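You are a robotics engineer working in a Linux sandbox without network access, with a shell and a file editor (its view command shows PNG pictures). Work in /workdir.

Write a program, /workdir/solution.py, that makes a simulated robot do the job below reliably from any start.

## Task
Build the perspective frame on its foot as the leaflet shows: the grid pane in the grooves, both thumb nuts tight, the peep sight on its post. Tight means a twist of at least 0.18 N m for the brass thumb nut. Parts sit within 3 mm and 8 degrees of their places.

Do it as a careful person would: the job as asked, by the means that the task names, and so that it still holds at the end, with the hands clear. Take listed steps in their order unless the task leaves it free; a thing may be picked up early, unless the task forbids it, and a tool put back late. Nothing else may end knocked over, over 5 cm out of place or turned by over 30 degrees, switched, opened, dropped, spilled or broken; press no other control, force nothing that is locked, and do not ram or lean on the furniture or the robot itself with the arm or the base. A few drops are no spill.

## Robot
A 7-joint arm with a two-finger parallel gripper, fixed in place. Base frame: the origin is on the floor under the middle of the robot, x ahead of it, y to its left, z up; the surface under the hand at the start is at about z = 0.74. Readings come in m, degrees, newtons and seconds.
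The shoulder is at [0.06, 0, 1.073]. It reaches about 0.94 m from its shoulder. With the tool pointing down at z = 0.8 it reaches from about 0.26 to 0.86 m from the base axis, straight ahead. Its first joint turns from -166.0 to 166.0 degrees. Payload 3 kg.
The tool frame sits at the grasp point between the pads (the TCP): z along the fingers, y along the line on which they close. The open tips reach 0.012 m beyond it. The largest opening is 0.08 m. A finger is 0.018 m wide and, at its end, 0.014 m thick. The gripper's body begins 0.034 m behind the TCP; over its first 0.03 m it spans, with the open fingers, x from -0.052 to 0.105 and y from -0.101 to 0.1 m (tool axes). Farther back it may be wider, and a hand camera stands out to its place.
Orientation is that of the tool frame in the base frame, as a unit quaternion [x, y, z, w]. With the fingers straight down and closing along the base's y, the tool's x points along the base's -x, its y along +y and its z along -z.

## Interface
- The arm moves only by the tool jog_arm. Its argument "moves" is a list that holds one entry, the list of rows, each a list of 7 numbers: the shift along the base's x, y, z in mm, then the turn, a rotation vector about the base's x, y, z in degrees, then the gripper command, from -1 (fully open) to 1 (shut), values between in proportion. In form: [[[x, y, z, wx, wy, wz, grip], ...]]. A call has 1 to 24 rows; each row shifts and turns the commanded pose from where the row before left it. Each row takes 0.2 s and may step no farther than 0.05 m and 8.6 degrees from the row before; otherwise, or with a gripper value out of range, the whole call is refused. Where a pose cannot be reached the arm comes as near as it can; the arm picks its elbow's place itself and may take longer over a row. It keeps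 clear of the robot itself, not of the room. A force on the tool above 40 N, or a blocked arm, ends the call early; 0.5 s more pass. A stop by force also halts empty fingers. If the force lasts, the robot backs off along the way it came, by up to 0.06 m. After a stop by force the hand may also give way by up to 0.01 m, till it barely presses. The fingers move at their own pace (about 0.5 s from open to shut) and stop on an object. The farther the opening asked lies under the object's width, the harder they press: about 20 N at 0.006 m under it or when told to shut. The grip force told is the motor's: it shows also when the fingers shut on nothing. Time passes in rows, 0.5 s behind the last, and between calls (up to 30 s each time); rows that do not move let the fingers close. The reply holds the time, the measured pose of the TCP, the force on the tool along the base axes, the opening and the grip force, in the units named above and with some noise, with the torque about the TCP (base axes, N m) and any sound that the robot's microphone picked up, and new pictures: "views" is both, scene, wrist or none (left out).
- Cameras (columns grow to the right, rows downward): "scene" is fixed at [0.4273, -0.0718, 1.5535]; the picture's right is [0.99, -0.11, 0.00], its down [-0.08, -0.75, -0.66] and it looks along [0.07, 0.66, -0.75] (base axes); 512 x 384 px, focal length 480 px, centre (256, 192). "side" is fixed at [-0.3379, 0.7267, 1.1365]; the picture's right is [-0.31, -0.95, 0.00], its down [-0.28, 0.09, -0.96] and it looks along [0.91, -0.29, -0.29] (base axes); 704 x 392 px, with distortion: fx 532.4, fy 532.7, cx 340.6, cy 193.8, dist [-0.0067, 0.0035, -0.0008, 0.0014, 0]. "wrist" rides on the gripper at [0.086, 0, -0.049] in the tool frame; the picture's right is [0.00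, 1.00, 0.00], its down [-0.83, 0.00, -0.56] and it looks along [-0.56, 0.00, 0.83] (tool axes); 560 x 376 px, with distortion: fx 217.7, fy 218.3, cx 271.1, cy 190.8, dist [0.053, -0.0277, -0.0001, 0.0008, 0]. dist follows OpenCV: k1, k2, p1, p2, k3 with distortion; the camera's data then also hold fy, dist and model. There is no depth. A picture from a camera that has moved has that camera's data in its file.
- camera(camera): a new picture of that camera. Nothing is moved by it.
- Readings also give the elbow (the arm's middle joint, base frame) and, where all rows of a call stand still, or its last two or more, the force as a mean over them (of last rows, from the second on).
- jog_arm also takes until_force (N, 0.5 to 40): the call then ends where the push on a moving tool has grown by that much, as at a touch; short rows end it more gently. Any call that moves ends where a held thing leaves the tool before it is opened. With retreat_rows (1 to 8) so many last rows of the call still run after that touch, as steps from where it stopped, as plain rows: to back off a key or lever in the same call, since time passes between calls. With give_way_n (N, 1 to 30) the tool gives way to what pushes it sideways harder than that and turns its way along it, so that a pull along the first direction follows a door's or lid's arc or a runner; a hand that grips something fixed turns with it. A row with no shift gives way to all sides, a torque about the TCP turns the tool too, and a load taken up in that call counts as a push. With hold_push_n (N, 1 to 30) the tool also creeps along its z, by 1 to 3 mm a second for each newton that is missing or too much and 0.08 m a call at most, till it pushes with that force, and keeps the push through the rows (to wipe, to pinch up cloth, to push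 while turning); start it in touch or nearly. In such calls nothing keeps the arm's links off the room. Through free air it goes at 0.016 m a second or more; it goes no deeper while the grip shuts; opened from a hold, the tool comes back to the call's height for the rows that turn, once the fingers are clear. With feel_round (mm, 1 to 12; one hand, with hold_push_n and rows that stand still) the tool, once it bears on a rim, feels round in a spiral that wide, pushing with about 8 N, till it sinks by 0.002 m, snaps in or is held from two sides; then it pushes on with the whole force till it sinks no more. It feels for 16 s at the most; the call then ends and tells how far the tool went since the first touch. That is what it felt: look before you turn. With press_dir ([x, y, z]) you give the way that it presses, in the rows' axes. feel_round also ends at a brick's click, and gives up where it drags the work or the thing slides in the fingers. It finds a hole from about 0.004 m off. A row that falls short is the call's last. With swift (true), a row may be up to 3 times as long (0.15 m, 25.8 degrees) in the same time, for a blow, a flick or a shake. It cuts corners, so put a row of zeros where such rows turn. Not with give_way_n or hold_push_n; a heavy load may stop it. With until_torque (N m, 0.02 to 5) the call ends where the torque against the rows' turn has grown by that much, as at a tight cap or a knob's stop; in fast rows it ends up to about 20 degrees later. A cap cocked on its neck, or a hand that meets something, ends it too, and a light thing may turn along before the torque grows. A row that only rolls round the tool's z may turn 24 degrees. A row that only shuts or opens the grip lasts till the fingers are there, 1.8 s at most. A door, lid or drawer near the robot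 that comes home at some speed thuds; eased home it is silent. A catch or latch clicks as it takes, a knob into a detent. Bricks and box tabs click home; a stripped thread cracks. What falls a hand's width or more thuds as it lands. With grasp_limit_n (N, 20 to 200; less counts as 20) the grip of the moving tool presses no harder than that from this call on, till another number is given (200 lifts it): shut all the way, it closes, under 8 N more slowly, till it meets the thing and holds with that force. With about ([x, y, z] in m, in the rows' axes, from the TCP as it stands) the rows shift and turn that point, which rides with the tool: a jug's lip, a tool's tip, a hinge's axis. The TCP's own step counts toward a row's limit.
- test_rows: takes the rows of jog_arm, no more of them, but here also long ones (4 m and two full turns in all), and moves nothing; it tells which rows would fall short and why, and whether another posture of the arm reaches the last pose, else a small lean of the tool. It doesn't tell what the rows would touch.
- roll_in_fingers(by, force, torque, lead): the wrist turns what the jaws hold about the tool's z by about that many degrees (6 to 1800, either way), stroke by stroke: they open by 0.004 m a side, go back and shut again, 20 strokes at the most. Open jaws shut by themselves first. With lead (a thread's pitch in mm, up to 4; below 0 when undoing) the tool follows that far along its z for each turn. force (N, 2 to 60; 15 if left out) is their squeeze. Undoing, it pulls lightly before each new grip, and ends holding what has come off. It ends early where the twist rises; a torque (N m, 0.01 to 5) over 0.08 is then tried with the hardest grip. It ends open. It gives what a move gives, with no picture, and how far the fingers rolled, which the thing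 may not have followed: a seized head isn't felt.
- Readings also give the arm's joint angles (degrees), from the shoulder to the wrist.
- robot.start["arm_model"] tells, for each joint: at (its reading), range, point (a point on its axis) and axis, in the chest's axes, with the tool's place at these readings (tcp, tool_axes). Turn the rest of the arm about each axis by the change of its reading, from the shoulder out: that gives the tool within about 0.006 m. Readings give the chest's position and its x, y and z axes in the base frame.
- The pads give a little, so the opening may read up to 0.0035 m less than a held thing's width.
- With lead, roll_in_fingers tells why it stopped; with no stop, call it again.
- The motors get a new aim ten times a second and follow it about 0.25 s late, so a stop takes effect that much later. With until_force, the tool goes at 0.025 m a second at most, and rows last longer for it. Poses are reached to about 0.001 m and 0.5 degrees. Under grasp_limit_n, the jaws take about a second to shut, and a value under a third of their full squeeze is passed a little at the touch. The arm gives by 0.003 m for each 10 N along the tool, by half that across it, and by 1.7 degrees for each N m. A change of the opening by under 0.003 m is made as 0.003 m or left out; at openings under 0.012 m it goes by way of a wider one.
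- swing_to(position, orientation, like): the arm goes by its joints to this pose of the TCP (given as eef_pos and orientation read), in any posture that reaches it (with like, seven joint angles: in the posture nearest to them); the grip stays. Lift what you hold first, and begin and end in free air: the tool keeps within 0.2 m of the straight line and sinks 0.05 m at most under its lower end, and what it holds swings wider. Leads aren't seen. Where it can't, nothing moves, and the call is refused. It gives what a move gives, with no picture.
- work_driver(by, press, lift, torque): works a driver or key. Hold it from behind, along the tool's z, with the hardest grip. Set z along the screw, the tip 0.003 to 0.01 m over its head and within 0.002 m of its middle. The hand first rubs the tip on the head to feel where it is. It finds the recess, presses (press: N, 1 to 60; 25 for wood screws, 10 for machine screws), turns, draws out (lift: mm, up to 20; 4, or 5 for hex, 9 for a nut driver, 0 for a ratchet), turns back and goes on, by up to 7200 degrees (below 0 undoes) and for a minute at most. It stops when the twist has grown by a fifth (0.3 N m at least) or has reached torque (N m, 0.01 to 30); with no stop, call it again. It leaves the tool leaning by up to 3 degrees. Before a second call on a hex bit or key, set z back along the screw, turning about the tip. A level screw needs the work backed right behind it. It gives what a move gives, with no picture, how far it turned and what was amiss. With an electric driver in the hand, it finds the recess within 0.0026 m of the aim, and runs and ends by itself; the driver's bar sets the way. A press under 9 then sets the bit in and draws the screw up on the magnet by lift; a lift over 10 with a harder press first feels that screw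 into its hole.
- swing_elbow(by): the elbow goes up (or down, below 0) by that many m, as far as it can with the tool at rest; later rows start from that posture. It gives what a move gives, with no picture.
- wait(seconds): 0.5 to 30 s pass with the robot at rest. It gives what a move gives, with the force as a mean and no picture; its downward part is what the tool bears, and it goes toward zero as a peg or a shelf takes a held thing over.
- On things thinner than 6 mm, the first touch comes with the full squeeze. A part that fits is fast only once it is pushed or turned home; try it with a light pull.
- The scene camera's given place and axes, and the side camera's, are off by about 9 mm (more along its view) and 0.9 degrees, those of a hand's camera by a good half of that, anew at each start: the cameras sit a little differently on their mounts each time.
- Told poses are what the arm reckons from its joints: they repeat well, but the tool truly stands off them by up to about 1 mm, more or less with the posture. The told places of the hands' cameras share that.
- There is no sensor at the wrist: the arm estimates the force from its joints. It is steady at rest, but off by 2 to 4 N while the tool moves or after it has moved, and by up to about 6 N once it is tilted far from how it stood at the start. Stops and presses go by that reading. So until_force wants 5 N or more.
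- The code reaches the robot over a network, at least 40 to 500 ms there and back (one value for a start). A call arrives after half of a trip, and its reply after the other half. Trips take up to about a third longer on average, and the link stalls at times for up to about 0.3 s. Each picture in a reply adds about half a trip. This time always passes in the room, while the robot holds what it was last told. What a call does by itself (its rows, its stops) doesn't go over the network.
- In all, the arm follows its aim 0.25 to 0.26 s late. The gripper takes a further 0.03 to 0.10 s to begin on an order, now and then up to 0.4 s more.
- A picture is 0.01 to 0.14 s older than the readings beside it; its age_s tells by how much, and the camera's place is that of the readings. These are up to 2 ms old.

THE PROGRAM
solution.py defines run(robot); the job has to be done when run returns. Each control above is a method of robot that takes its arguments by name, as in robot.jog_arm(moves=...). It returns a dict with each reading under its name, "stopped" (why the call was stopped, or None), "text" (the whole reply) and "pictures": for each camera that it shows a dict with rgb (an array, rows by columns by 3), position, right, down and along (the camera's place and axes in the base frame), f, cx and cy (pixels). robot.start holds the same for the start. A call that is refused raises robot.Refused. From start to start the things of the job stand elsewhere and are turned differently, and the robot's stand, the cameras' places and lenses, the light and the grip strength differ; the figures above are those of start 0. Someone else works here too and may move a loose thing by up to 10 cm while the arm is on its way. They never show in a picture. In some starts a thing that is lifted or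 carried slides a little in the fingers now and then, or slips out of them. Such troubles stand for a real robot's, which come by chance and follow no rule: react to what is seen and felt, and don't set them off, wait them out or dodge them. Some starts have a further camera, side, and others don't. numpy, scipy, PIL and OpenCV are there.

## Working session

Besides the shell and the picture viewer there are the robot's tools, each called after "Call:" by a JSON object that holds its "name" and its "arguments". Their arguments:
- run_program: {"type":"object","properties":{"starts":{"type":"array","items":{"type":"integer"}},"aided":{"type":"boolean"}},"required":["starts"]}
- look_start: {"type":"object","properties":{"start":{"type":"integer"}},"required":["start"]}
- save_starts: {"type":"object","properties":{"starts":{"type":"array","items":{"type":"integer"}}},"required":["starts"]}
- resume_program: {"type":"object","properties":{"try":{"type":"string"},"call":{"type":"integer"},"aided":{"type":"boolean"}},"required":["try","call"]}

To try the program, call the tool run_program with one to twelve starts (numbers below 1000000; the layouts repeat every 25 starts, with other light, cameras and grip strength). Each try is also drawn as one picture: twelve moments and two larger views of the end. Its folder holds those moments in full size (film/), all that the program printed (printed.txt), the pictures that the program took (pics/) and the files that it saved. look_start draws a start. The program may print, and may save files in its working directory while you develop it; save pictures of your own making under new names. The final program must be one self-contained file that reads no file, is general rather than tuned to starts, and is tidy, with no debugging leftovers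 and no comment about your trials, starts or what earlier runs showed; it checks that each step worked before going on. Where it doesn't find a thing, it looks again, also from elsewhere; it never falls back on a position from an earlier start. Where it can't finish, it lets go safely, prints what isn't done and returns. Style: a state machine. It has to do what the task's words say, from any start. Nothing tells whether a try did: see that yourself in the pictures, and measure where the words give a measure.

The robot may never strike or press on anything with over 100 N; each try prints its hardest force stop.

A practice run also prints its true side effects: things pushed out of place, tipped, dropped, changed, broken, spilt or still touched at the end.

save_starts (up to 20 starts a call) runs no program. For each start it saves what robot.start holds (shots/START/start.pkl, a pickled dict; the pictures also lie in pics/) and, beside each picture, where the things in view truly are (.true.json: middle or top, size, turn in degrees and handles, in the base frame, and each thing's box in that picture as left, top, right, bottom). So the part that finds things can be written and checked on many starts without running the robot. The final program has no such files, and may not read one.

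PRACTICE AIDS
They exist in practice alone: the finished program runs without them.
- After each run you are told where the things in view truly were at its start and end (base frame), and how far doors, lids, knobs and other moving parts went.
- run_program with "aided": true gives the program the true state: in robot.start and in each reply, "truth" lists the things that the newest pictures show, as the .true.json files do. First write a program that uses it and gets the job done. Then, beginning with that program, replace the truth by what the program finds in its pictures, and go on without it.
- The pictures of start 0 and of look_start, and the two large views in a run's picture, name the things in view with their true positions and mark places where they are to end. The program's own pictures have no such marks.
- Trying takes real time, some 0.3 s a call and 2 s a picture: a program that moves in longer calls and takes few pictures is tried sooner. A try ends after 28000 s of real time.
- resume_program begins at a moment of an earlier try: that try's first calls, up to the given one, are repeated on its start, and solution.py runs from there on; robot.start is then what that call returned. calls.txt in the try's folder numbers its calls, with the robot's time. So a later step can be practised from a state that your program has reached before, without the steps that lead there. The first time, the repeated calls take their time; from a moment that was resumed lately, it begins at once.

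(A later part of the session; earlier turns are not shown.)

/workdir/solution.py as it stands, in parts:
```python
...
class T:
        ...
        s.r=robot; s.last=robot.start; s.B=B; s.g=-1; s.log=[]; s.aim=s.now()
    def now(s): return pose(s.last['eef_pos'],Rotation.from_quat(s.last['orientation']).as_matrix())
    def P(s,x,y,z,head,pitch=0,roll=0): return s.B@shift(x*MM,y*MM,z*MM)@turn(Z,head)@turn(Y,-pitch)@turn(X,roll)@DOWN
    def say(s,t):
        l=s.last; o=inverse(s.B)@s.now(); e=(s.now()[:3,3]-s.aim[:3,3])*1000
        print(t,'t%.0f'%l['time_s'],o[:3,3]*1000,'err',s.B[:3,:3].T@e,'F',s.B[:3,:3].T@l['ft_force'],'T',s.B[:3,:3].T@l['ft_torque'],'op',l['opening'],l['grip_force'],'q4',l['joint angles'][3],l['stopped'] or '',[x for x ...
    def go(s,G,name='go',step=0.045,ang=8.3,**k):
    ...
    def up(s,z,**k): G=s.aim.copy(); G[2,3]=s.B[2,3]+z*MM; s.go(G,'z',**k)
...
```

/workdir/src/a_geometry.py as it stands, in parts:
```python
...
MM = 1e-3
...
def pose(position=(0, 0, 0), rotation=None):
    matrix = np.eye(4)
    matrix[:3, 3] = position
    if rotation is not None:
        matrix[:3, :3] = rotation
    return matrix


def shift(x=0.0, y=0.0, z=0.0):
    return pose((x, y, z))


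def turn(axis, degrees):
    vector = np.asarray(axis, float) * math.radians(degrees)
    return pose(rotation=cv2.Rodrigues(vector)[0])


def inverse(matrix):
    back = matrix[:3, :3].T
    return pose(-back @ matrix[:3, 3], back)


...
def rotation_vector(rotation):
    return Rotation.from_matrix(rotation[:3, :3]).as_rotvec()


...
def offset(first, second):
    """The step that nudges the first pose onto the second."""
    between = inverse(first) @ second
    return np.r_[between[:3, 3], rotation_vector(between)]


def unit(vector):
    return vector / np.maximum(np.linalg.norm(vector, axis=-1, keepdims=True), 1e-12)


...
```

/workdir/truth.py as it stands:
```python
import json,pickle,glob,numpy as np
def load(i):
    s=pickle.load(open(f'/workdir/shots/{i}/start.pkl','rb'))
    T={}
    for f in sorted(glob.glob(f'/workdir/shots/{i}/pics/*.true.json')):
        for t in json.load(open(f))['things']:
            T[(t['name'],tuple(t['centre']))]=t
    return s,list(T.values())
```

```bash
cd /workdir && cat > src/d_arm.py <<'E'


# --------------------------------------------------------------------------------------
# The arm: its joints, and the moves that it is asked to make
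# --------------------------------------------------------------------------------------
UPPER_ARM = np.array([0.0825, 0.0, 0.316])
FOREARM = np.array([-0.0825, 0.0, 0.384])
WRIST_OFFSET = 0.088
HAND_LENGTH = 0.207
FULL_OPENING = 0.08


def about(axis, angles):
    """A stack of rotation matrices, one for each angle (radians)."""
    return Rotation.from_rotvec(np.asarray(angles)[:, None] * axis).as_matrix()


def roll_bend_roll(rotations):
    return np.c_[np.arctan2(rotations[:, 1, 2], rotations[:, 0, 2]),
                 np.arccos(np.clip(rotations[:, 2, 2], -1, 1)),
                 np.arctan2(rotations[:, 2, 1], -rotations[:, 2, 0])]


class Linkage:
    """Forward and inverse kinematics for stacks of poses. Joint angles are in degrees."""

    def __init__(self, start):
        model = start["arm_model"]
        self.shoulder = np.array(start["chest position"]) + model["point"][0]
        self.low, self.high = np.array(model["range"]).T

    def forward(self, joints):
        """The tool poses, elbows and wrists at these joint angles."""
        q = np.radians(np.atleast_2d(joints)).T
        upper = about(Z, q[0]) @ about(Y, q[1]) @ about(Z, q[2])
        lower = upper @ about(Y, q[3])
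        hand = lower @ about(Z, q[4]) @ about(Y, q[5])
        elbow = self.shoulder + upper @ UPPER_ARM
        wrist = elbow + lower @ FOREARM
        tools = np.tile(np.eye(4), (len(wrist), 1, 1))
        tools[:, :3, :3] = hand @ about(Z, q[6])
        tools[:, :3, 3] = wrist + hand @ [-WRIST_OFFSET, 0, HAND_LENGTH]
        return tools, elbow, wrist

    def solve(self, tools, swivel=0.0):
        """Joint angles with the elbow swung out by swivel, and how far the wrist is from the shoulder."""
        fingers = tools[:, :3, 2]
        hub = tools[:, :3, 3] - HAND_LENGTH * fingers - self.shoulder
        first, second = np.linalg.norm(UPPER_ARM), np.linalg.norm(FOREARM)
        kinks = math.atan2(UPPER_ARM[0], UPPER_ARM[2]), math.atan2(-FOREARM[0], FOREARM[2])
        along = hub
        for _ in range(6):
            outward = unit(along - np.sum(along * fingers, 1)[:, None] * fingers)
            wrist = hub - WRIST_OFFSET * outward
            stretch = np.linalg.norm(wrist, axis=1)
            bend = np.arccos(np.clip((stretch ** 2 - first ** 2 - second ** 2) / (2 * first * second), -1, 1))
            lift = np.arccos(wrist[:, 2] / stretch) - kinks[0]
            lift -= np.arctan2(second * np.sin(bend), first + second * np.cos(bend))
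            heading = np.arctan2(wrist[:, 1], wrist[:, 0])
            upper = about(unit(wrist), np.radians(swivel + 0 * bend)) @ about(Z, heading) @ about(Y, lift)
            lower = upper @ about(Y, bend + sum(kinks))
            along = lower[:, :, 2]
        base = roll_bend_roll(upper)
        backward = np.cos(base[:, 0] - heading) < 0
        base[backward] = base[backward] * [1, -1, 1] - np.pi * np.sign(base[backward]) * [1, 0, 1]
        joints = np.degrees(np.c_[base, bend + sum(kinks), roll_bend_roll(lower.transpose(0, 2, 1) @ tools[:, :3, :3])])
        middle = (self.low[6] + self.high[6]) / 2
        joints[:, 6] = (joints[:, 6] - middle + 180) % 360 + middle - 180
        return joints, stretch

    def strain(self, joints, stretch):
        """How awkward these postures are: 0 is at ease, infinity is out of reach."""
        room = np.minimum(joints - self.low, self.high - joints).min(1)
        strain = np.maximum(0, (stretch - 0.695) / 0.011) ** 2 + np.maximum(0, (18 - room) / 10) ** 2
        strain += np.maximum(0, (35 - joints[:, 5]) / 15) ** 2 + np.maximum(0, (np.abs(joints[:, 4]) - 100) / 40) ** 2
        return np.where((stretch < 0.7175) & (room > 3) & (joints[:, 5] > 14), strain, np.inf)

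    def posture(self, tools):
        """The easiest posture for each tool pose, and its strain."""
        tools = np.reshape(tools, (-1, 4, 4))
        joints, stretch = self.solve(tools)
        strain = self.strain(joints, stretch)
        cramped = np.flatnonzero((strain > 1) & (stretch < 0.705))
        for swivel in (30, -30, 55, -55) if len(cramped) else ():
            other, reach = self.solve(tools[cramped], swivel)
            cost = self.strain(other, reach) + abs(swivel) / 25
            better = cost < strain[cramped]
            joints[cramped[better]], strain[cramped[better]] = other[better], cost[better]
        return joints, strain


class Arm:
    """Moves the tool. Every move is reckoned from the measured pose, so errors never pile up."""

    ROW_SHIFT = 0.045
    ROW_TURN = 8.3
    ROWS = 24

    def __init__(self, robot):
        self.robot = robot
        self.linkage = Linkage(robot.start)
        self.squeeze = -1.0
        self.read(robot.start)

    def read(self, reply):
        self.reply = reply
        self.pose = pose(reply["eef_pos"], Rotation.from_quat(reply["orientation"]).as_matrix())
        self.joints = np.array(reply["joint angles"], float)
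        self.force = np.array(reply["ft_force"], float)
        self.torque = np.array(reply["ft_torque"], float)
        self.opening = reply["opening"]
        self.stopped = reply["stopped"]
        DEBUG.reply(self)  # DEBUG
        return not self.stopped

    def jog(self, rows, **options):
        """Runs rows of (shift in mm, turn in degrees). True if they all ran."""
        rows = [[float(value) for value in row[:6]] + [self.squeeze] for row in rows]
        for first in range(0, len(rows), self.ROWS):
            if not self.read(self.robot.jog_arm(moves=[rows[first:first + self.ROWS]], **options)):
                return False
        return True

    def rows(self, start, goal, pace=ROW_SHIFT):
        way = goal[:3, 3] - start[:3, 3]
        twist = np.degrees(rotation_vector(goal @ inverse(start)))
        count = max(1, math.ceil(max(np.linalg.norm(way) / pace, np.linalg.norm(twist) / self.ROW_TURN)))
        return [np.r_[way / MM, twist] / count] * count

    def move(self, goal, pace=ROW_SHIFT, **options):
        return self.jog(self.rows(self.pose, goal, pace), **options)

    def rest(self, **options):
        return self.jog([np.zeros(6)], **options)

    def grip(self, opening):
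        self.squeeze = float(np.clip(1 - 2 * opening / FULL_OPENING, -1, 1))
        self.rest()

    def swing(self, goal, joints):
        try:
            return self.read(self.robot.swing_to(position=goal[:3, 3].tolist(), like=joints.tolist(),
                                                 orientation=Rotation.from_matrix(goal[:3, :3]).as_quat().tolist()))
        except self.robot.Refused:
            return False
E
cat > dbg.py <<'E'
import pickle, time
np.set_printoptions(precision=2, suppress=True, linewidth=220)
class DEBUG:
    B = np.eye(4); log = []; verbose = True
    @classmethod
    def reply(c, arm):
        if not c.verbose: return
        l = arm.reply; o = inverse(c.B) @ arm.pose; R = c.B[:3, :3].T
        skip = ('time_s','eef_pos','orientation','ft_force','ft_torque','opening','grip_force','joint angles','elbow','chest position','chest axes',"joints allow a turn about the tool's z of",'mean force','stops so far','truth')
        extra = [x[:150] for x in l['text'].split('\n') if x.split(':')[0] not in skip and not x.startswith(('picture','wrist','scene','side'))]
        print('   . t%.0f' % l['time_s'], o[:3, 3] * 1000, 'F', (R @ arm.force).round(1), 'T', R @ arm.torque, 'op %.1f %.0f' % (l['opening'] * 1000, l['grip_force']), 'q', arm.joints.round().astype(int), (l['stopped'] or '')[:90], extra or '')
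    @classmethod
    def keep(c, name, data):
        c.log.append((name, data))
    @classmethod
    def save(c):
        pickle.dump(c.log, open('log.pkl', 'wb'))
E
cat > survey.py <<'E'
DOWN=pose(rotation=np.diag([-1.,1,-1]))
def run(robot):
    arm=Arm(robot)
    t=[t for t in robot.start['truth'] if t['name']=='sight post'][0]
    B=shift(t['centre'][0],t['centre'][1],0.74)@turn(Z,-45)@shift(-0.2); DEBUG.B=B
    P=lambda x,y,z,h,p=0,r=0:B@shift(x*MM,y*MM,z*MM)@turn(Z,h)@turn(Y,-p)@turn(X,r)@DOWN
    DEBUG.keep('start',robot.start); DEBUG.keep('B',B)
    for v in [(-110,-70,250,10,0),(-250,-110,250,90,-12),(-130,-40,250,175,0),(0,-70,240,235,-18),(70,-40,240,180,-12),(0,-130,240,90,18),(130,-90,240,10,0),(230,-120,240,90,-15),(280,-100,240,165,0)]:
        G=P(*v); q,s=arm.linkage.posture(G); print(v,q[0],s)
        t0=time.time()
        if not arm.swing(G,q[0]): print('refused'); continue
        arm.rest(views='wrist'); print('err',offset(G,arm.pose)*1000,'fk',offset(arm.linkage.forward(arm.joints)[0][0],arm.pose)*1000,time.time()-t0)
        DEBUG.keep('view',arm.reply)
    DEBUG.save()
E
cat src/a_geometry.py dbg.py src/d_arm.py survey.py > solution.py; python3 - <<'E'
exec(open('/workdir/solution.py').read())
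from truth import load
s,T=load(0)
L=Linkage(s)
t,e,w=L.forward(s['joint angles']); print(t[0],e,s['elbow'])
rng=np.random.default_rng(0)
q=np.array([40,30,0,100,0,50,-20])+rng.normal(size=(8,7))*[20,30,0,20,40,20,60]
t=L.forward(q)[0]; j,st=L.solve(t); print(q-j)
for sw in (30,-55):
    j,st=L.solve(t,sw); print(j,np.abs(L.forward(j)[0]-t).max((1,2))*1000)
E
```

```text
[[-1.   -0.   -0.    0.18]
 [-0.    1.    0.    0.47]
 [ 0.    0.   -1.    1.04]
 [ 0.    0.    0.    1.  ]] [[0.07 0.03 1.4 ]] [0.0678, 0.0309, 1.398]
[[  0.    -0.     0.     0.     0.    -0.     0.  ]
 [ -6.24  -2.11   0.     6.27  39.94  -6.29 -40.61]
 [ -0.    -0.     0.     0.     0.    -0.    -0.  ]
 [ -0.    -0.     0.     0.     0.    -0.    -0.  ]
 [  0.    -0.     0.     0.     0.    -0.     0.  ]
 [ -0.07  -0.04   0.     0.2    0.31  -0.03  -0.39]
 [ -0.    -0.     0.     0.    -0.    -0.    -0.  ]
 [ -0.01  -0.     0.     0.01   0.01  -0.    -0.01]]
[[ -0.67  38.54  52.6   99.4  -51.14  70.65  74.3 ]
 [ -0.04  25.57  71.15  76.63 -54.55  16.35  -0.66]
 [-50.48  26.21  79.73  93.85 -12.73  70.15  -9.63]
 [ -0.43  30.41  73.34 115.71 -40.32  43.41 -46.66]
 [ -4.39  46.6   43.48  93.84 -37.99  69.3   10.93]
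 [-23.11  30.92  72.71 120.59  -7.95  11.96 117.05]
 [ 38.54  60.29  33.54  96.28  33.16  73.78 100.31]
 [ 28.76  50.93  39.74  98.98 -36.41  26.69  43.77]] [ 0.02 26.22  0.    0.05  0.    1.26  0.    0.13]
[[ 100.4    58.23  -73.48  100.43   41.12   64.77   20.35]
 [ 122.62   42.43  -94.38   79.34   91.04   30.4   -79.11]
 [  79.95   44.99  -95.34   89.56   62.44   94.32  -50.6 ]
 [ 139.48   52.53  -87.59  112.77   68.16   62.47 -112.24]
 [  80.55   63.57  -66.17   92.61   50.48   76.13  -38.79]
 [ 115.85   51.94  -89.8   113.81  101.46   66.42   63.58]
 [ 108.54   74.31  -55.46   92.07   99.18  124.58   82.25]
 [ 114.08   66.23  -63.16   94.74   87.95   57.47  -20.15]] [0.01 1.7  0.04 0.05 0.01 0.04 0.12 0.11]
```

Call:
{"name": "run_program", "arguments": {"starts": [100,101,102,103,104,105,106,107,108,109,110,111], "aided": true}}

```text
start 100: the program ran to its end; ended at 39 s after 18 calls; force stops 0; side effects: none; picture: runs/008_start100/film.png
truly, at the start (base frame, m): lipped sill middle [0.378, 0.675, 0.761], turned 45.0 degrees; head rail middle [0.332, 0.721, 0.758], turned 45.0 degrees; grooved stile middle [0.249, 0.734, 0.807], turned -45.0 degrees; grooved stile middle [0.32, 0.804, 0.807], turned -45.0 degrees; grid pane middle [0.732, 0.449, 0.81], turned -45.0 degrees; sight post middle [0.64, 0.414, 0.791], turned -45.0 degrees; peep sight middle [0.418, 0.343, 0.746], turned 133.0 degrees; brass thumb nut middle [0.668, 0.352, 0.759], turned 158.0 degrees; brass thumb nut middle [0.656, 0.281, 0.759], turned 149.0 degrees
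truly, at the end (base frame, m): lipped sill middle [0.378, 0.675, 0.761], turned 45.0 degrees; head rail middle [0.332, 0.721, 0.758], turned 45.0 degrees; grooved stile middle [0.249, 0.734, 0.807], turned -45.0 degrees; grooved stile middle [0.32, 0.804, 0.807], turned -45.0 degrees; grid pane middle [0.732, 0.449, 0.81], turned -45.0 degrees; sight post middle [0.64, 0.414, 0.791], turned -45.0 degrees; peep sight middle [0.418, 0.343, 0.746], turned 133.0 degrees; brass thumb nut middle [0.668, 0.352, 0.759], turned 158.0 degrees; brass thumb nut middle [0.656, 0.281, 0.759], turned 149.0 degrees; frame foot middle [0.499, 0.555, 0.835], turned -45.0 degrees; frame parts board middle [0.499, 0.555, 0.757], turned -45.0 degrees
4.21   15.86    0.    115.39  -20.74   37.48 -120.5 ] [0.]
   . t16 [ -0.11 -70.   240.2 ] F [-0.5 -0.2  0.2] T [ 0.01  0.07 -0.16] op 80.1 0 q [  50   16    4  115  -22   38 -119]  
   . t18 [ -0.11 -70.   240.2 ] F [-0.9 -1.2  1. ] T [ 0.    0.04 -0.16] op 80.1 0 q [  50   16    4  115  -22   38 -120]  
err [-0.   -0.09 -0.21  2.49 -1.41  2.59] fk [-0.76 -0.43 -0.1  -1.15 -0.05  0.22] 2.9900896549224854
(70, -40, 240, 180, -12) [ 48.85  25.35   0.    97.19 -14.    59.04 -78.76] [0.]
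   . t20 [ 70.39 -39.81 239.6 ] F [-1.  -0.6 -0.9] T [ 0.03 -0.03 -0.14] op 80.1 0 q [ 47  25   2  97 -15  59 -78]  
   . t21 [ 70.32 -39.88 239.8 ] F [-0.9 -0.4 -0.8] T [ 0.01 -0.03 -0.15] op 80.1 0 q [ 47  25   2  97 -15  59 -78]  
err [ 0.27 -0.12  0.26  3.37 -2.56 -0.88] fk [ 0.34 -0.2  -0.48  0.77  1.2  -1.04] 3.319521188735962
(0, -130, 240, 90, 18) [ 53.26   5.58   0.   132.18  -6.14  24.54  13.44] [0.49]
   . t25 [   0.31 -130.11  240.1 ] F [1.5 1.3 0.8] T [-0.1   0.25 -0.12] op 80.1 0 q [ 56   6  -3 132  -5  24  12]  
   . t26 [   0.31 -130.11  239.9 ] F [1.6 1.1 0.7] T [-0.07  0.27 -0.14] op 80.1 0 q [ 56   6  -3 132  -5  25  12]  
err [ 0.13 -0.31  0.06 -1.76  2.66 -2.04] fk [-0.2   0.62 -0.25  0.44  0.05 -0.81] 4.295736312866211
(130, -90, 240, 10, 0) [ 40.57  16.77   0.   110.13   0.    53.1   75.57] [0.]
   . t29 [130.  -89.8 239.8] F [ 1.1 -1.2  0.5] T [ 0.08  0.24 -0.12] op 80.1 0 q [ 42  17  -2 110   1  53  75]  
   . t30 [129.78 -89.87 239.7 ] F [ 0.9 -1.2  0.5] T [ 0.09  0.22 -0.14] op 80.1 0 q [ 42  17  -2 110   1  53  75]  
err [ 0.19  0.16  0.3  -1.91  0.6  -1.52] fk [-0.29 -0.22 -0.2   0.    0.93  1.27] 3.3090429306030273
(230, -120, 240, 90, -15) [ 31.82  22.64   0.    98.88  -3.54  73.13 -11.72] [0.]
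   . t33 [ 230.12 -119.36  239.5 ] F [-1.3 -1.2  0.7] T [ 0.07 -0.11 -0.19] op 80.1 0 q [ 30  23   2  99  -4  73 -11]  
   . t34 [ 229.98 -119.36  239.7 ] F [-1.3 -1.5  0.6] T [ 0.09 -0.13 -0.21] op 80.1 0 q [ 30  23   2  99  -4  73 -11]  
err [-0.7   0.02  0.12 -0.56  0.92  2.57] fk [-0.16 -0.49 -0.17 -0.83 -1.05  2.22] 3.8678364753723145
(280, -100, 240, 165, 0) [ 26.87  19.96   0.   105.36   0.    54.69 -93.13] [0.]
   . t38 [ 280.19 -100.55  239.4 ] F [-0.2 -0.6  0.1] T [ 0.05 -0.05 -0.13] op 80.1 0 q [ 26  20   1 106   0  55 -93]  
   . t39 [ 280.19 -100.41  239.6 ] F [-0.1 -0.6  0. ] T [ 0.05 -0.04 -0.12] op 80.1 0 q [ 26  20   1 106   0  55 -93]  
err [ 0.29  0.35  0.4   0.    0.   -1.71] fk [-0.02 -0.18  0.07 -0.02 -0.11  0.6 ] 3.2429821491241455

start 101: the program ran to its end; ended at 32 s after 18 calls; force stops 0; side effects: none; picture: runs/008_start101/film.png
truly, at the start (base frame, m): lipped sill middle [0.378, 0.691, 0.761], turned -148.0 degrees; head rail middle [0.162, 0.715, 0.746], turned -135.0 degrees; grooved stile middle [0.249, 0.734, 0.807], turned -45.0 degrees; grooved stile middle [0.32, 0.804, 0.807], turned -45.0 degrees; grid pane middle [0.732, 0.449, 0.81], turned -45.0 degrees; sight post middle [0.64, 0.414, 0.791], turned -45.0 degrees; peep sight middle [0.747, 0.333, 0.774], turned -68.0 degrees; brass thumb nut middle [0.595, 0.323, 0.759], turned 22.0 degrees; brass thumb nut middle [0.664, 0.227, 0.753], turned -24.0 degrees; frame foot middle [0.499, 0.555, 0.835], turned -45.0 degrees; frame parts board middle [0.499, 0.555, 0.757], turned -45.0 degrees
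truly, at the end (base frame, m): lipped sill middle [0.378, 0.691, 0.761], turned -148.0 degrees; head rail middle [0.162, 0.715, 0.746], turned -135.0 degrees; grooved stile middle [0.249, 0.734, 0.807], turned -45.0 degrees; grooved stile middle [0.32, 0.804, 0.807], turned -45.0 degrees; grid pane middle [0.732, 0.449, 0.81], turned -45.0 degrees; sight post middle [0.64, 0.414, 0.791], turned -45.0 degrees; peep sight middle [0.747, 0.333, 0.774], turned -68.0 degrees; brass thumb nut middle [0.595, 0.323, 0.759], turned 22.0 degrees; brass thumb nut middle [0.664, 0.227, 0.753], turned -24.0 degrees; frame foot middle [0.499, 0.555, 0.835], turned -45.0 degrees; frame parts board middle [0.499, 0.555, 0.757], turned -45.0 degrees
70, 240, 235, -18) [  54.22   15.88    0.    115.41  -20.76   37.44 -120.47] [0.]
   . t13 [  0.24 -70.64 240.4 ] F [ 0.5 -1.2  0.5] T [0.11 0.35 0.07] op 79.9 0 q [  50   16    4  116  -22   37 -120]  
   . t14 [ -0.18 -70.36 240.3 ] F [ 0.5 -0.8  0.8] T [0.08 0.33 0.07] op 79.9 0 q [  50   16    4  115  -22   38 -120]  
err [-0.28  0.06 -0.41  3.12 -1.46 -1.34] fk [ 0.21  0.48 -0.36 -0.53  0.29  1.88] 3.136242151260376
(70, -40, 240, 180, -12) [ 48.85  25.36   0.    97.23 -14.    59.   -78.74] [0.]
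   . t16 [ 70.03 -40.16 239.8 ] F [ 0.8 -1.1  1. ] T [ 0.09  0.33 -0.01] op 79.9 0 q [ 48  25   0  97 -14  59 -79]  
   . t16 [ 69.75 -40.16 240.  ] F [ 0.8 -1.3  0.6] T [ 0.14  0.34 -0.03] op 79.9 0 q [ 48  25   0  97 -14  59 -79]  
err [-0.24  0.16 -0.05  0.77 -3.64 -1.15] fk [ 0.1  -0.19  0.01  1.16 -0.6   1.81] 2.5043740272521973
(0, -130, 240, 90, 18) [ 53.26   5.61   0.   132.2   -6.15  24.49  13.47] [0.49]
   . t20 [   0.45 -129.82  240.  ] F [ 1.7 -0.7  0.7] T [0.18 0.39 0.13] op 79.9 0 q [ 58   6  -5 132  -6  24  13]  
   . t20 [   0.53 -129.75  240.  ] F [ 1.7 -0.4  0.7] T [0.16 0.37 0.1 ] op 79.9 0 q [ 58   6  -5 132  -6  24  13]  
err [-0.23 -0.53  0.08  3.87 -1.18 -4.8 ] fk [ 0.25 -0.46  0.46  0.25  1.23  1.31] 3.8263440132141113
(130, -90, 240, 10, 0) [ 40.58  16.78   0.   110.16   0.    53.06  75.58] [0.]
   . t23 [129.57 -90.23 240.2 ] F [ 0.6 -0.5  1.2] T [0.04 0.18 0.05] op 79.9 0 q [ 40  17   0 110   0  53  76]  
   . t24 [129.5 -90.3 240.2] F [ 0.7 -0.3  1.4] T [0.01 0.2  0.05] op 79.9 0 q [ 40  17   0 110   0  53  76]  
err [ 0.54 -0.21 -0.2  -2.51 -1.31  2.9 ] fk [ 0.84  0.05 -0.19 -1.21  0.75 -1.29] 2.646005630493164
(230, -120, 240, 90, -15) [ 31.82  22.64   0.    98.92  -3.54  73.09 -11.71] [0.]
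   . t27 [ 230.26 -119.93  240.6 ] F [ 2.6 -1.1 -0.6] T [ 0.08  0.37 -0.03] op 79.9 0 q [ 31  23   0  99  -4  73 -12]  
   . t28 [ 230.19 -119.85  240.6 ] F [ 2.5 -1.  -0.4] T [ 0.09  0.37 -0.02] op 79.9 0 q [ 31  23   0  99  -4  73 -12]  
err [ 0.01 -0.19 -0.62  3.34  2.34  1.22] fk [0.16 0.33 0.34 0.48 1.07 0.65] 3.175004720687866
(280, -100, 240, 165, 0) [ 26.87  19.97   0.   105.39   0.    54.64 -93.13] [0.]
   . t31 [ 279.55 -100.06  240.2 ] F [ 1.3 -2.1 -0.4] T [ 0.23  0.16 -0.03] op 79.9 0 q [ 24  20   3 105  -2  55 -92]  
   . t32 [279.62 -99.98 240.2 ] F [ 1.2 -2.1 -0.5] T [ 0.21  0.14 -0.02] op 79.9 0 q [ 24  20   3 105  -1  55 -92]  
err [-0.37  0.08 -0.2  -1.73  1.    0.03] fk [ 0.06 -0.34  0.5  -0.46 -1.09  0.54] 3.264054298400879

start 102: the program ran to its end; ended at 36 s after 18 calls; force stops 0; side effects: none; picture: runs/008_start102/film.png
truly, at the start (base frame, m): lipped sill middle [0.378, 0.675, 0.761], turned 45.0 degrees; head rail middle [0.262, 0.556, 0.754], turned 141.0 degrees; grooved stile middle [0.249, 0.734, 0.807], turned -45.0 degrees; grooved stile middle [0.32, 0.804, 0.807], turned -45.0 degrees; grid pane middle [0.732, 0.449, 0.81], turned -45.0 degrees; sight post middle [0.64, 0.414, 0.791], turned -45.0 degrees; peep sight middle [0.549, 0.243, 0.746], turned -67.0 degrees; brass thumb nut middle [0.537, 0.341, 0.759], turned -127.0 degrees; brass thumb nut middle [0.721, 0.4, 0.759], turned -120.0 degrees; frame foot middle [0.499, 0.555, 0.835], turned -45.0 degrees; frame parts board middle [0.499, 0.555, 0.757], turned -45.0 degrees
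truly, at the end (base frame, m): lipped sill middle [0.378, 0.675, 0.761], turned 45.0 degrees; head rail middle [0.262, 0.556, 0.754], turned 141.0 degrees; grooved stile middle [0.249, 0.734, 0.807], turned -45.0 degrees; grooved stile middle [0.32, 0.804, 0.807], turned -45.0 degrees; grid pane middle [0.732, 0.449, 0.81], turned -45.0 degrees; sight post middle [0.64, 0.414, 0.791], turned -45.0 degrees; peep sight middle [0.549, 0.243, 0.746], turned -67.0 degrees; brass thumb nut middle [0.537, 0.341, 0.759], turned -127.0 degrees; brass thumb nut middle [0.721, 0.4, 0.759], turned -120.0 degrees; frame foot middle [0.499, 0.555, 0.835], turned -45.0 degrees; frame parts board middle [0.499, 0.555, 0.757], turned -45.0 degrees
0, 235, -18) [  54.22   15.85    0.    115.44  -20.76   37.45 -120.47] [0.]
   . t14 [  0.31 -69.58 240.1 ] F [-1.8  1.9 -1.8] T [-0.08 -0.21 -0.04] op 80.0 0 q [  52   16    2  115  -22   37 -120]  
   . t15 [  0.17 -69.58 239.8 ] F [-1.8  1.9 -1.8] T [-0.09 -0.21 -0.03] op 80.0 0 q [  52   16    2  115  -22   38 -120]  
err [ 0.36 -0.1   0.33  0.18  2.35  2.22] fk [ 0.26 -0.36 -0.09  1.16  0.92  0.33] 3.2652082443237305
(70, -40, 240, 180, -12) [ 48.86  25.32   0.    97.26 -14.    59.   -78.74] [0.]
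   . t17 [ 70.32 -40.02 239.7 ] F [-1.8  2.3 -0.5] T [-0.17 -0.25 -0.11] op 80.0 0 q [ 48  25   1  97 -14  59 -78]  
   . t18 [ 69.75 -40.16 239.9 ] F [-2.   1.7 -0.2] T [-0.14 -0.25 -0.11] op 80.0 0 q [ 48  25   1  97 -14  59 -78]  
err [-0.26  0.16  0.05  1.34 -1.88  0.77] fk [-0.05  0.5   0.24 -1.36 -1.36  2.02] 2.939105987548828
(0, -130, 240, 90, 18) [ 53.27   5.58   0.   132.23  -6.15  24.5   13.47] [0.49]
   . t22 [   0.67 -129.9   240.2 ] F [0.6 1.6 0.7] T [-0.19 -0.04  0.08] op 80.0 0 q [ 57   6  -4 132  -5  24  13]  
   . t23 [   0.67 -129.75  240.1 ] F [0.5 1.6 0.7] T [-0.18 -0.04  0.07] op 80.0 0 q [ 57   6  -4 132  -5  24  13]  
err [-0.26 -0.67 -0.02 -2.54 -0.04 -0.04] fk [ 0.05  0.34 -0.02 -2.31 -0.43 -0.52] 3.2929646968841553
(130, -90, 240, 10, 0) [ 40.58  16.75   0.   110.19   0.    53.06  75.58] [0.]
   . t25 [130.35 -89.87 240.3 ] F [0.3 2.  1.2] T [-0.24 -0.01  0.03] op 80.0 0 q [ 41  17  -1 110   1  53  75]  
   . t27 [130.07 -89.87 240.2 ] F [0.3 2.  1.3] T [-0.24 -0.01  0.02] op 80.0 0 q [ 41  17  -1 110   0  53  75]  
err [-0.09  0.11 -0.2  -0.7   4.42 -3.42] fk [-0.15 -0.17  0.34  1.89  1.52 -1.17] 3.5665767192840576
(230, -120, 240, 90, -15) [ 31.82  22.61   0.    98.95  -3.54  73.08 -11.72] [0.]
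   . t30 [ 230.48 -120.14  240.1 ] F [0.3 0.4 0.9] T [ 0.09 -0.04 -0.07] op 80.0 0 q [ 30  22   2  99  -4  73 -11]  
   . t31 [ 230.33 -120.14  240.  ] F [0.4 0.4 0.8] T [ 0.08 -0.03 -0.07] op 80.0 0 q [ 30  22   2  99  -4  73 -11]  
err [ 0.13 -0.33  0.04  3.03 -2.08  1.18] fk [ 0.17 -0.32  0.44  0.34  0.92 -1.38] 3.2202489376068115
(280, -100, 240, 165, 0) [ 26.87  19.94   0.   105.42   0.    54.64 -93.13] [0.]
   . t34 [ 280.12 -100.2   239.7 ] F [0.3 1.1 0.2] T [-0.11 -0.15  0.09] op 80.0 0 q [ 26  20   1 106   0  54 -93]  
   . t35 [279.9  -99.98 239.7 ] F [0.1 1.  0.4] T [-0.06 -0.18  0.06] op 80.0 0 q [ 26  20   1 106   0  54 -93]  
err [-0.1   0.01  0.3   1.    1.73  0.03] fk [-0.64  0.06  0.32 -0.69  0.11 -0.15] 3.2230825424194336

start 103: the program ran to its end; ended at 34 s after 18 calls; force stops 0; side effects: none; picture: runs/008_start103/film.png
truly, at the start (base frame, m): lipped sill middle [0.449, 0.605, 0.761], turned 45.0 degrees; head rail middle [0.403, 0.651, 0.758], turned 45.0 degrees; grooved stile middle [0.32, 0.663, 0.807], turned -45.0 degrees; grooved stile middle [0.391, 0.734, 0.807], turned -45.0 degrees; grid pane middle [0.803, 0.378, 0.81], turned -45.0 degrees; sight post middle [0.711, 0.343, 0.791], turned -45.0 degrees; peep sight middle [0.551, 0.303, 0.774], turned -32.0 degrees; brass thumb nut middle [0.746, 0.167, 0.75], turned -168.0 degrees; brass thumb nut middle [0.635, 0.305, 0.759], turned -47.0 degrees
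truly, at the end (base frame, m): lipped sill middle [0.449, 0.605, 0.761], turned 45.0 degrees; head rail middle [0.403, 0.651, 0.758], turned 45.0 degrees; grooved stile middle [0.32, 0.663, 0.807], turned -45.0 degrees; grooved stile middle [0.391, 0.734, 0.807], turned -45.0 degrees; grid pane middle [0.803, 0.378, 0.81], turned -45.0 degrees; sight post middle [0.711, 0.343, 0.791], turned -45.0 degrees; peep sight middle [0.551, 0.303, 0.774], turned -32.0 degrees; brass thumb nut middle [0.746, 0.167, 0.75], turned -168.0 degrees; brass thumb nut middle [0.635, 0.305, 0.759], turned -47.0 degrees; frame foot middle [0.569, 0.484, 0.835], turned -45.0 degrees; frame parts board middle [0.569, 0.484, 0.757], turned -45.0 degrees
.    118.13  -18.4    33.77 -131.29] [0.01]
   . t14 [  0.1  -69.93 240.3 ] F [-0.4 -0.5 -0.4] T [ 0.01 -0.06  0.1 ] op 79.9 0 q [  40   14    5  118  -21   34 -130]  
   . t15 [  0.1  -70.07 240.2 ] F [-0.5 -0.5 -0.2] T [ 0.06 -0.02  0.14] op 79.9 0 q [  40   14    5  118  -21   34 -130]  
err [ 0.06  0.13 -0.19  2.29  4.47  0.54] fk [ 0.08 -0.03 -0.17 -0.07  1.19  0.21] 3.2082414627075195
(70, -40, 240, 180, -12) [ 40.12  25.4    0.    97.56 -14.33  56.84 -87.04] [0.]
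   . t17 [ 69.54 -40.52 239.7 ] F [-1.6 -1.2 -0.3] T [ 0.16 -0.15  0.05] op 79.9 0 q [ 39  25   1  98 -15  56 -87]  
   . t18 [ 70.1  -39.53 239.8 ] F [-1.4 -1.   0.5] T [ 0.13 -0.11  0.08] op 79.9 0 q [ 39  25   1  98 -15  57 -87]  
err [ 0.06 -0.47  0.22  3.18 -2.64  0.96] fk [ 0.22 -0.36 -0.6   0.53 -0.93 -1.07] 2.8582303524017334
(0, -130, 240, 90, 18) [ 43.22   4.72   0.   133.5    1.36  23.79  -2.94] [0.56]
   . t21 [  -0.46 -130.04  240.3 ] F [0.8 3.1 0.2] T [-0.25  0.19  0.09] op 79.9 0 q [ 46   5  -3 134   2  24  -3]  
   . t22 [  -0.54 -129.97  240.1 ] F [0.8 3.1 0.2] T [-0.24  0.18  0.08] op 79.9 0 q [ 46   5  -3 134   2  24  -3]  
err [-0.06  0.54 -0.08  0.16 -0.82  0.31] fk [-0.3  -0.03  0.01 -0.44 -2.22  0.34] 3.208193302154541
(130, -90, 240, 10, 0) [ 31.45  19.32   0.   106.35   0.    54.33  66.45] [0.]
   . t25 [130.14 -90.23 239.7 ] F [-2.   0.  -1.1] T [-0.03 -0.16  0.13] op 79.9 0 q [ 32  19  -1 107   0  54  66]  
   . t26 [129.93 -90.3  239.9 ] F [-2.  0. -1.] T [-0.03 -0.16  0.13] op 79.9 0 q [ 32  19  -1 107   0  54  66]  
err [ 0.12 -0.28  0.1  -5.02 -2.61  0.39] fk [-0.36  0.57 -0.31 -1.69 -1.42  1.48] 2.8760740756988525
(230, -120, 240, 90, -15) [ 23.55  28.     0.    90.67  -5.61  75.4  -19.36] [0.]
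   . t29 [ 229.91 -120.7   239.8 ] F [-1.1  0.8 -0.8] T [-0.09 -0.15  0.09] op 79.9 0 q [ 22  28   2  91  -7  75 -19]  
   . t30 [ 229.84 -120.07  240.2 ] F [-1.1 -0.6 -0.6] T [ 0.18 -0.16  0.12] op 79.9 0 q [ 22  28   2  91  -7  76 -19]  
err [ 0.12  0.16 -0.18 -0.08  0.72 -1.09] fk [-0.01 -0.26 -0.33 -0.68 -0.21  1.46] 2.962287425994873
(280, -100, 240, 165, 0) [  18.72   26.44    0.     95.35    0.     58.21 -101.28] [0.]
   . t33 [279.76 -99.98 240.  ] F [-2.5  0.6 -0.4] T [-0.03 -0.14  0.05] op 79.9 0 q [  20   26   -1   95    0   58 -102]  
   . t34 [279.62 -99.98 240.  ] F [-2.5  0.6 -0.5] T [-0.02 -0.15  0.06] op 79.9 0 q [  20   26   -1   95    0   58 -101]  
err [-0.37  0.08  0.   -3.46  2.    1.76] fk [ 0.49  0.36  0.28 -1.31 -0.17  0.65] 3.5313730239868164

start 104: the program ran to its end; ended at 37 s after 18 calls; force stops 0; side effects: none; picture: runs/008_start104/film.png
truly, at the start (base frame, m): lipped sill middle [0.407, 0.66, 0.761], turned -129.0 degrees; head rail middle [0.379, 0.716, 0.758], turned 45.0 degrees; grooved stile middle [0.32, 0.734, 0.807], turned -45.0 degrees; grooved stile middle [0.391, 0.804, 0.807], turned -45.0 degrees; grid pane middle [0.803, 0.449, 0.81], turned -45.0 degrees; sight post middle [0.711, 0.414, 0.791], turned -45.0 degrees; peep sight middle [0.779, 0.296, 0.774], turned -92.0 degrees; brass thumb nut middle [0.73, 0.268, 0.759], turned -43.0 degrees; brass thumb nut middle [0.5, 0.409, 0.759], turned -152.0 degrees
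truly, at the end (base frame, m): lipped sill middle [0.407, 0.66, 0.761], turned -129.0 degrees; head rail middle [0.379, 0.716, 0.758], turned 45.0 degrees; grooved stile middle [0.32, 0.734, 0.807], turned -45.0 degrees; grooved stile middle [0.391, 0.804, 0.807], turned -45.0 degrees; grid pane middle [0.803, 0.449, 0.81], turned -45.0 degrees; sight post middle [0.711, 0.414, 0.791], turned -45.0 degrees; peep sight middle [0.779, 0.296, 0.774], turned -92.0 degrees; brass thumb nut middle [0.73, 0.268, 0.759], turned -43.0 degrees; brass thumb nut middle [0.5, 0.409, 0.759], turned -152.0 degrees; frame foot middle [0.569, 0.555, 0.835], turned -45.0 degrees; frame parts board middle [0.569, 0.555, 0.757], turned -45.0 degrees
24079895
(0, -70, 240, 235, -18) [  49.34   22.62    0.    105.6   -18.1    39.09 -127.82] [0.]
   . t15 [  0.31 -70.14 240.5 ] F [1.3 2.2 0. ] T [-0.41  0.17 -0.02] op 80.0 0 q [  47   22    3  106  -20   39 -127]  
   . t16 [  0.31 -70.14 240.  ] F [0.7 1.8 0.3] T [-0.4   0.11  0.01] op 80.0 0 q [  47   23    3  106  -20   39 -127]  
err [0.06 0.34 0.02 2.63 0.53 0.6 ] fk [ 0.17 -0.09 -0.3   0.15  0.25 -1.25] 3.528808116912842
(70, -40, 240, 180, -12) [ 44.7   34.39   0.    82.92 -13.46  63.28 -84.16] [0.]
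   . t18 [ 69.61 -40.31 239.8 ] F [-2.  -0.3 -0.7] T [-0.01 -0.25 -0.06] op 80.0 0 q [ 44  34   1  83 -14  63 -84]  
   . t20 [ 69.61 -40.31 240.  ] F [-1.9 -0.2 -0.6] T [-0.01 -0.24 -0.07] op 80.0 0 q [ 44  34   1  83 -14  63 -84]  
err [-0.38  0.31 -0.08  4.13 -0.72 -0.8 ] fk [-1.43 -0.02  0.1   1.16 -1.63 -2.1 ] 2.7464303970336914
(0, -130, 240, 90, 18) [ 48.03  12.22   0.   123.03  -2.08  26.79   4.74] [0.3]
   . t23 [   0.03 -130.39  240.  ] F [1.1 2.2 0.7] T [-0.3  0.   0. ] op 80.0 0 q [ 50  12  -2 123  -1  26   4]  
   . t24 [   0.1  -130.32  239.8 ] F [1.1 2.3 0.6] T [-0.3   0.01 -0.01] op 80.0 0 q [ 50  12  -2 123  -1  26   4]  
err [ 0.37 -0.1   0.09  2.62 -2.18 -0.86] fk [ 0.06  0.3  -0.19  0.24  0.43 -0.78] 3.2039248943328857
(130, -90, 240, 10, 0) [36.63 26.06  0.   95.96  0.   57.98 71.63] [0.]
   . t27 [130.21 -90.16 240.  ] F [-0.8 -0.5 -0.1] T [-0.16  0.01 -0.09] op 80.0 0 q [37 26  0 96  0 58 71]  
   . t28 [130.21 -90.16 240.1 ] F [-0.6 -0.6  0. ] T [-0.13  0.02 -0.08] op 80.0 0 q [37 26  0 96  0 58 71]  
err [-0.18 -0.19 -0.1  -0.7   4.42 -1.52] fk [-0.53 -0.15 -0.3  -1.19  0.38  1.12] 4.3444294929504395
(230, -120, 240, 90, -15) [ 28.86  34.26   0.    80.48  -4.19  79.72 -14.87] [0.]
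   . t31 [ 230.19 -119.57  239.8 ] F [-1.1  0.4  0.6] T [-0.04  0.04  0.06] op 80.0 0 q [ 28  34   2  80  -5  80 -14]  
   . t32 [ 229.91 -120.    239.9 ] F [-0.4  0.4  0.1] T [-0.06  0.14  0.04] op 80.0 0 q [ 28  34   2  81  -5  80 -14]  
err [-0.03  0.09  0.1   2.51 -0.35 -0.75] fk [-0.15 -0.42 -0.72  1.44 -0.39  0.79] 3.432788848876953
(280, -100, 240, 165, 0) [ 24.25  31.24   0.    87.66   0.    61.09 -95.75] [0.]
   . t36 [ 279.97 -100.62  240.  ] F [-0.5  0.8 -0.5] T [-0.08  0.07  0.02] op 80.0 0 q [ 24  31   0  88   0  61 -96]  
   . t37 [279.62 -99.98 240.  ] F [-0.7  0.3  0.3] T [-0.03  0.01  0.04] op 80.0 0 q [ 24  31   0  88   0  61 -96]  
err [-0.37  0.08  0.   -1.   -1.73  0.03] fk [ 0.03 -0.03  0.21 -1.28  0.97 -0.73] 3.2394425868988037

start 105: the program ran to its end; ended at 31 s after 18 calls; force stops 0; side effects: none; picture: runs/008_start105/film.png
truly, at the start (base frame, m): lipped sill middle [0.378, 0.675, 0.761], turned 45.0 degrees; head rail middle [0.253, 0.562, 0.749], turned 135.0 degrees; grooved stile middle [0.249, 0.734, 0.807], turned -45.0 degrees; grooved stile middle [0.32, 0.804, 0.807], turned -45.0 degrees; grid pane middle [0.732, 0.449, 0.81], turned -45.0 degrees; sight post middle [0.64, 0.414, 0.791], turned -45.0 degrees; peep sight middle [0.605, 0.288, 0.774], turned -112.0 degrees; brass thumb nut middle [0.483, 0.368, 0.759], turned 37.0 degrees; brass thumb nut middle [0.667, 0.231, 0.753], turned -77.0 degrees; frame foot middle [0.499, 0.555, 0.835], turned -45.0 degrees; frame parts board middle [0.499, 0.555, 0.757], turned -45.0 degrees
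truly, at the end (base frame, m): lipped sill middle [0.378, 0.675, 0.761], turned 45.0 degrees; head rail middle [0.253, 0.562, 0.749], turned 135.0 degrees; grooved stile middle [0.249, 0.734, 0.807], turned -45.0 degrees; grooved stile middle [0.32, 0.804, 0.807], turned -45.0 degrees; grid pane middle [0.732, 0.449, 0.81], turned -45.0 degrees; sight post middle [0.64, 0.414, 0.791], turned -45.0 degrees; peep sight middle [0.605, 0.288, 0.774], turned -112.0 degrees; brass thumb nut middle [0.483, 0.368, 0.759], turned 37.0 degrees; brass thumb nut middle [0.667, 0.231, 0.753], turned -77.0 degrees; frame foot middle [0.499, 0.555, 0.835], turned -45.0 degrees; frame parts board middle [0.499, 0.555, 0.757], turned -45.0 degrees
) [  54.22   15.87    0.    115.41  -20.76   37.45 -120.47] [0.]
   . t12 [  0.6 -70.  240.4] F [ 0.4  0.8 -1.3] T [-0.19 -0.01  0.  ] op 80.0 0 q [  50   16    4  115  -23   38 -119]  
   . t13 [  0.67 -69.93 240.5 ] F [ 0.4  0.8 -0.9] T [-0.2   0.   -0.01] op 80.0 0 q [  50   16    4  115  -23   38 -120]  
err [ 0.57  0.51 -0.34  0.98  0.33 -1.68] fk [ 0.47  0.2  -0.14  1.41  0.62  1.74] 2.8380513191223145
(70, -40, 240, 180, -12) [ 48.86  25.35   0.    97.22 -14.    59.02 -78.74] [0.]
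   . t15 [ 70.81 -40.09 239.9 ] F [ 0.2  0.1 -0.5] T [-0.17  0.01  0.09] op 80.0 0 q [ 48  25   1  97 -15  59 -79]  
   . t16 [ 69.96 -39.53 240.  ] F [ 0.6 -0.1 -0.5] T [0.   0.04 0.07] op 80.0 0 q [ 48  26   1  97 -15  59 -78]  
err [-0.04 -0.47 -0.01 -3.98  0.48 -1.65] fk [ 0.51  0.04  0.42 -1.9   1.08 -0.95] 2.900200843811035
(0, -130, 240, 90, 18) [ 53.26   5.6    0.   132.2   -6.15  24.5   13.46] [0.49]
   . t19 [   0.1 -130.6  240.1] F [ 0.9  0.4 -0.9] T [0.01 0.16 0.01] op 80.0 0 q [ 57   6  -4 132  -6  24  13]  
   . t20 [   0.17 -130.39  240.2 ] F [ 0.9  0.4 -0.8] T [0.02 0.16 0.01] op 80.0 0 q [ 57   6  -4 132  -6  24  13]  
err [ 0.31 -0.17 -0.31  2.28 -0.18  1.84] fk [-0.09 -0.08  0.11  0.78 -0.05 -1.32] 3.318586587905884
(130, -90, 240, 10, 0) [ 40.58  16.77   0.   110.16   0.    53.07  75.58] [0.]
   . t22 [129.86 -89.52 239.7 ] F [ 0.8 -0.1 -1.2] T [-0.15  0.11 -0.01] op 80.0 0 q [ 41  17   0 110   0  53  76]  
   . t23 [129.71 -89.52 239.8 ] F [ 0.8 -0.2 -1.2] T [-0.16  0.1  -0.02] op 80.0 0 q [ 41  17   0 110   0  53  76]  
err [ 0.2   0.52  0.2  -1.91  0.6  -1.52] fk [-0.22  0.47 -0.34 -1.93  0.72 -0.6 ] 2.7569704055786133
(230, -120, 240, 90, -15) [ 31.82  22.64   0.    98.92  -3.54  73.1  -11.71] [0.]
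   . t26 [ 229.91 -120.14  239.8 ] F [-0.4 -1.3 -0.4] T [-0.04 -0.04  0.11] op 80.0 0 q [ 30  22   2  99  -4  73 -11]  
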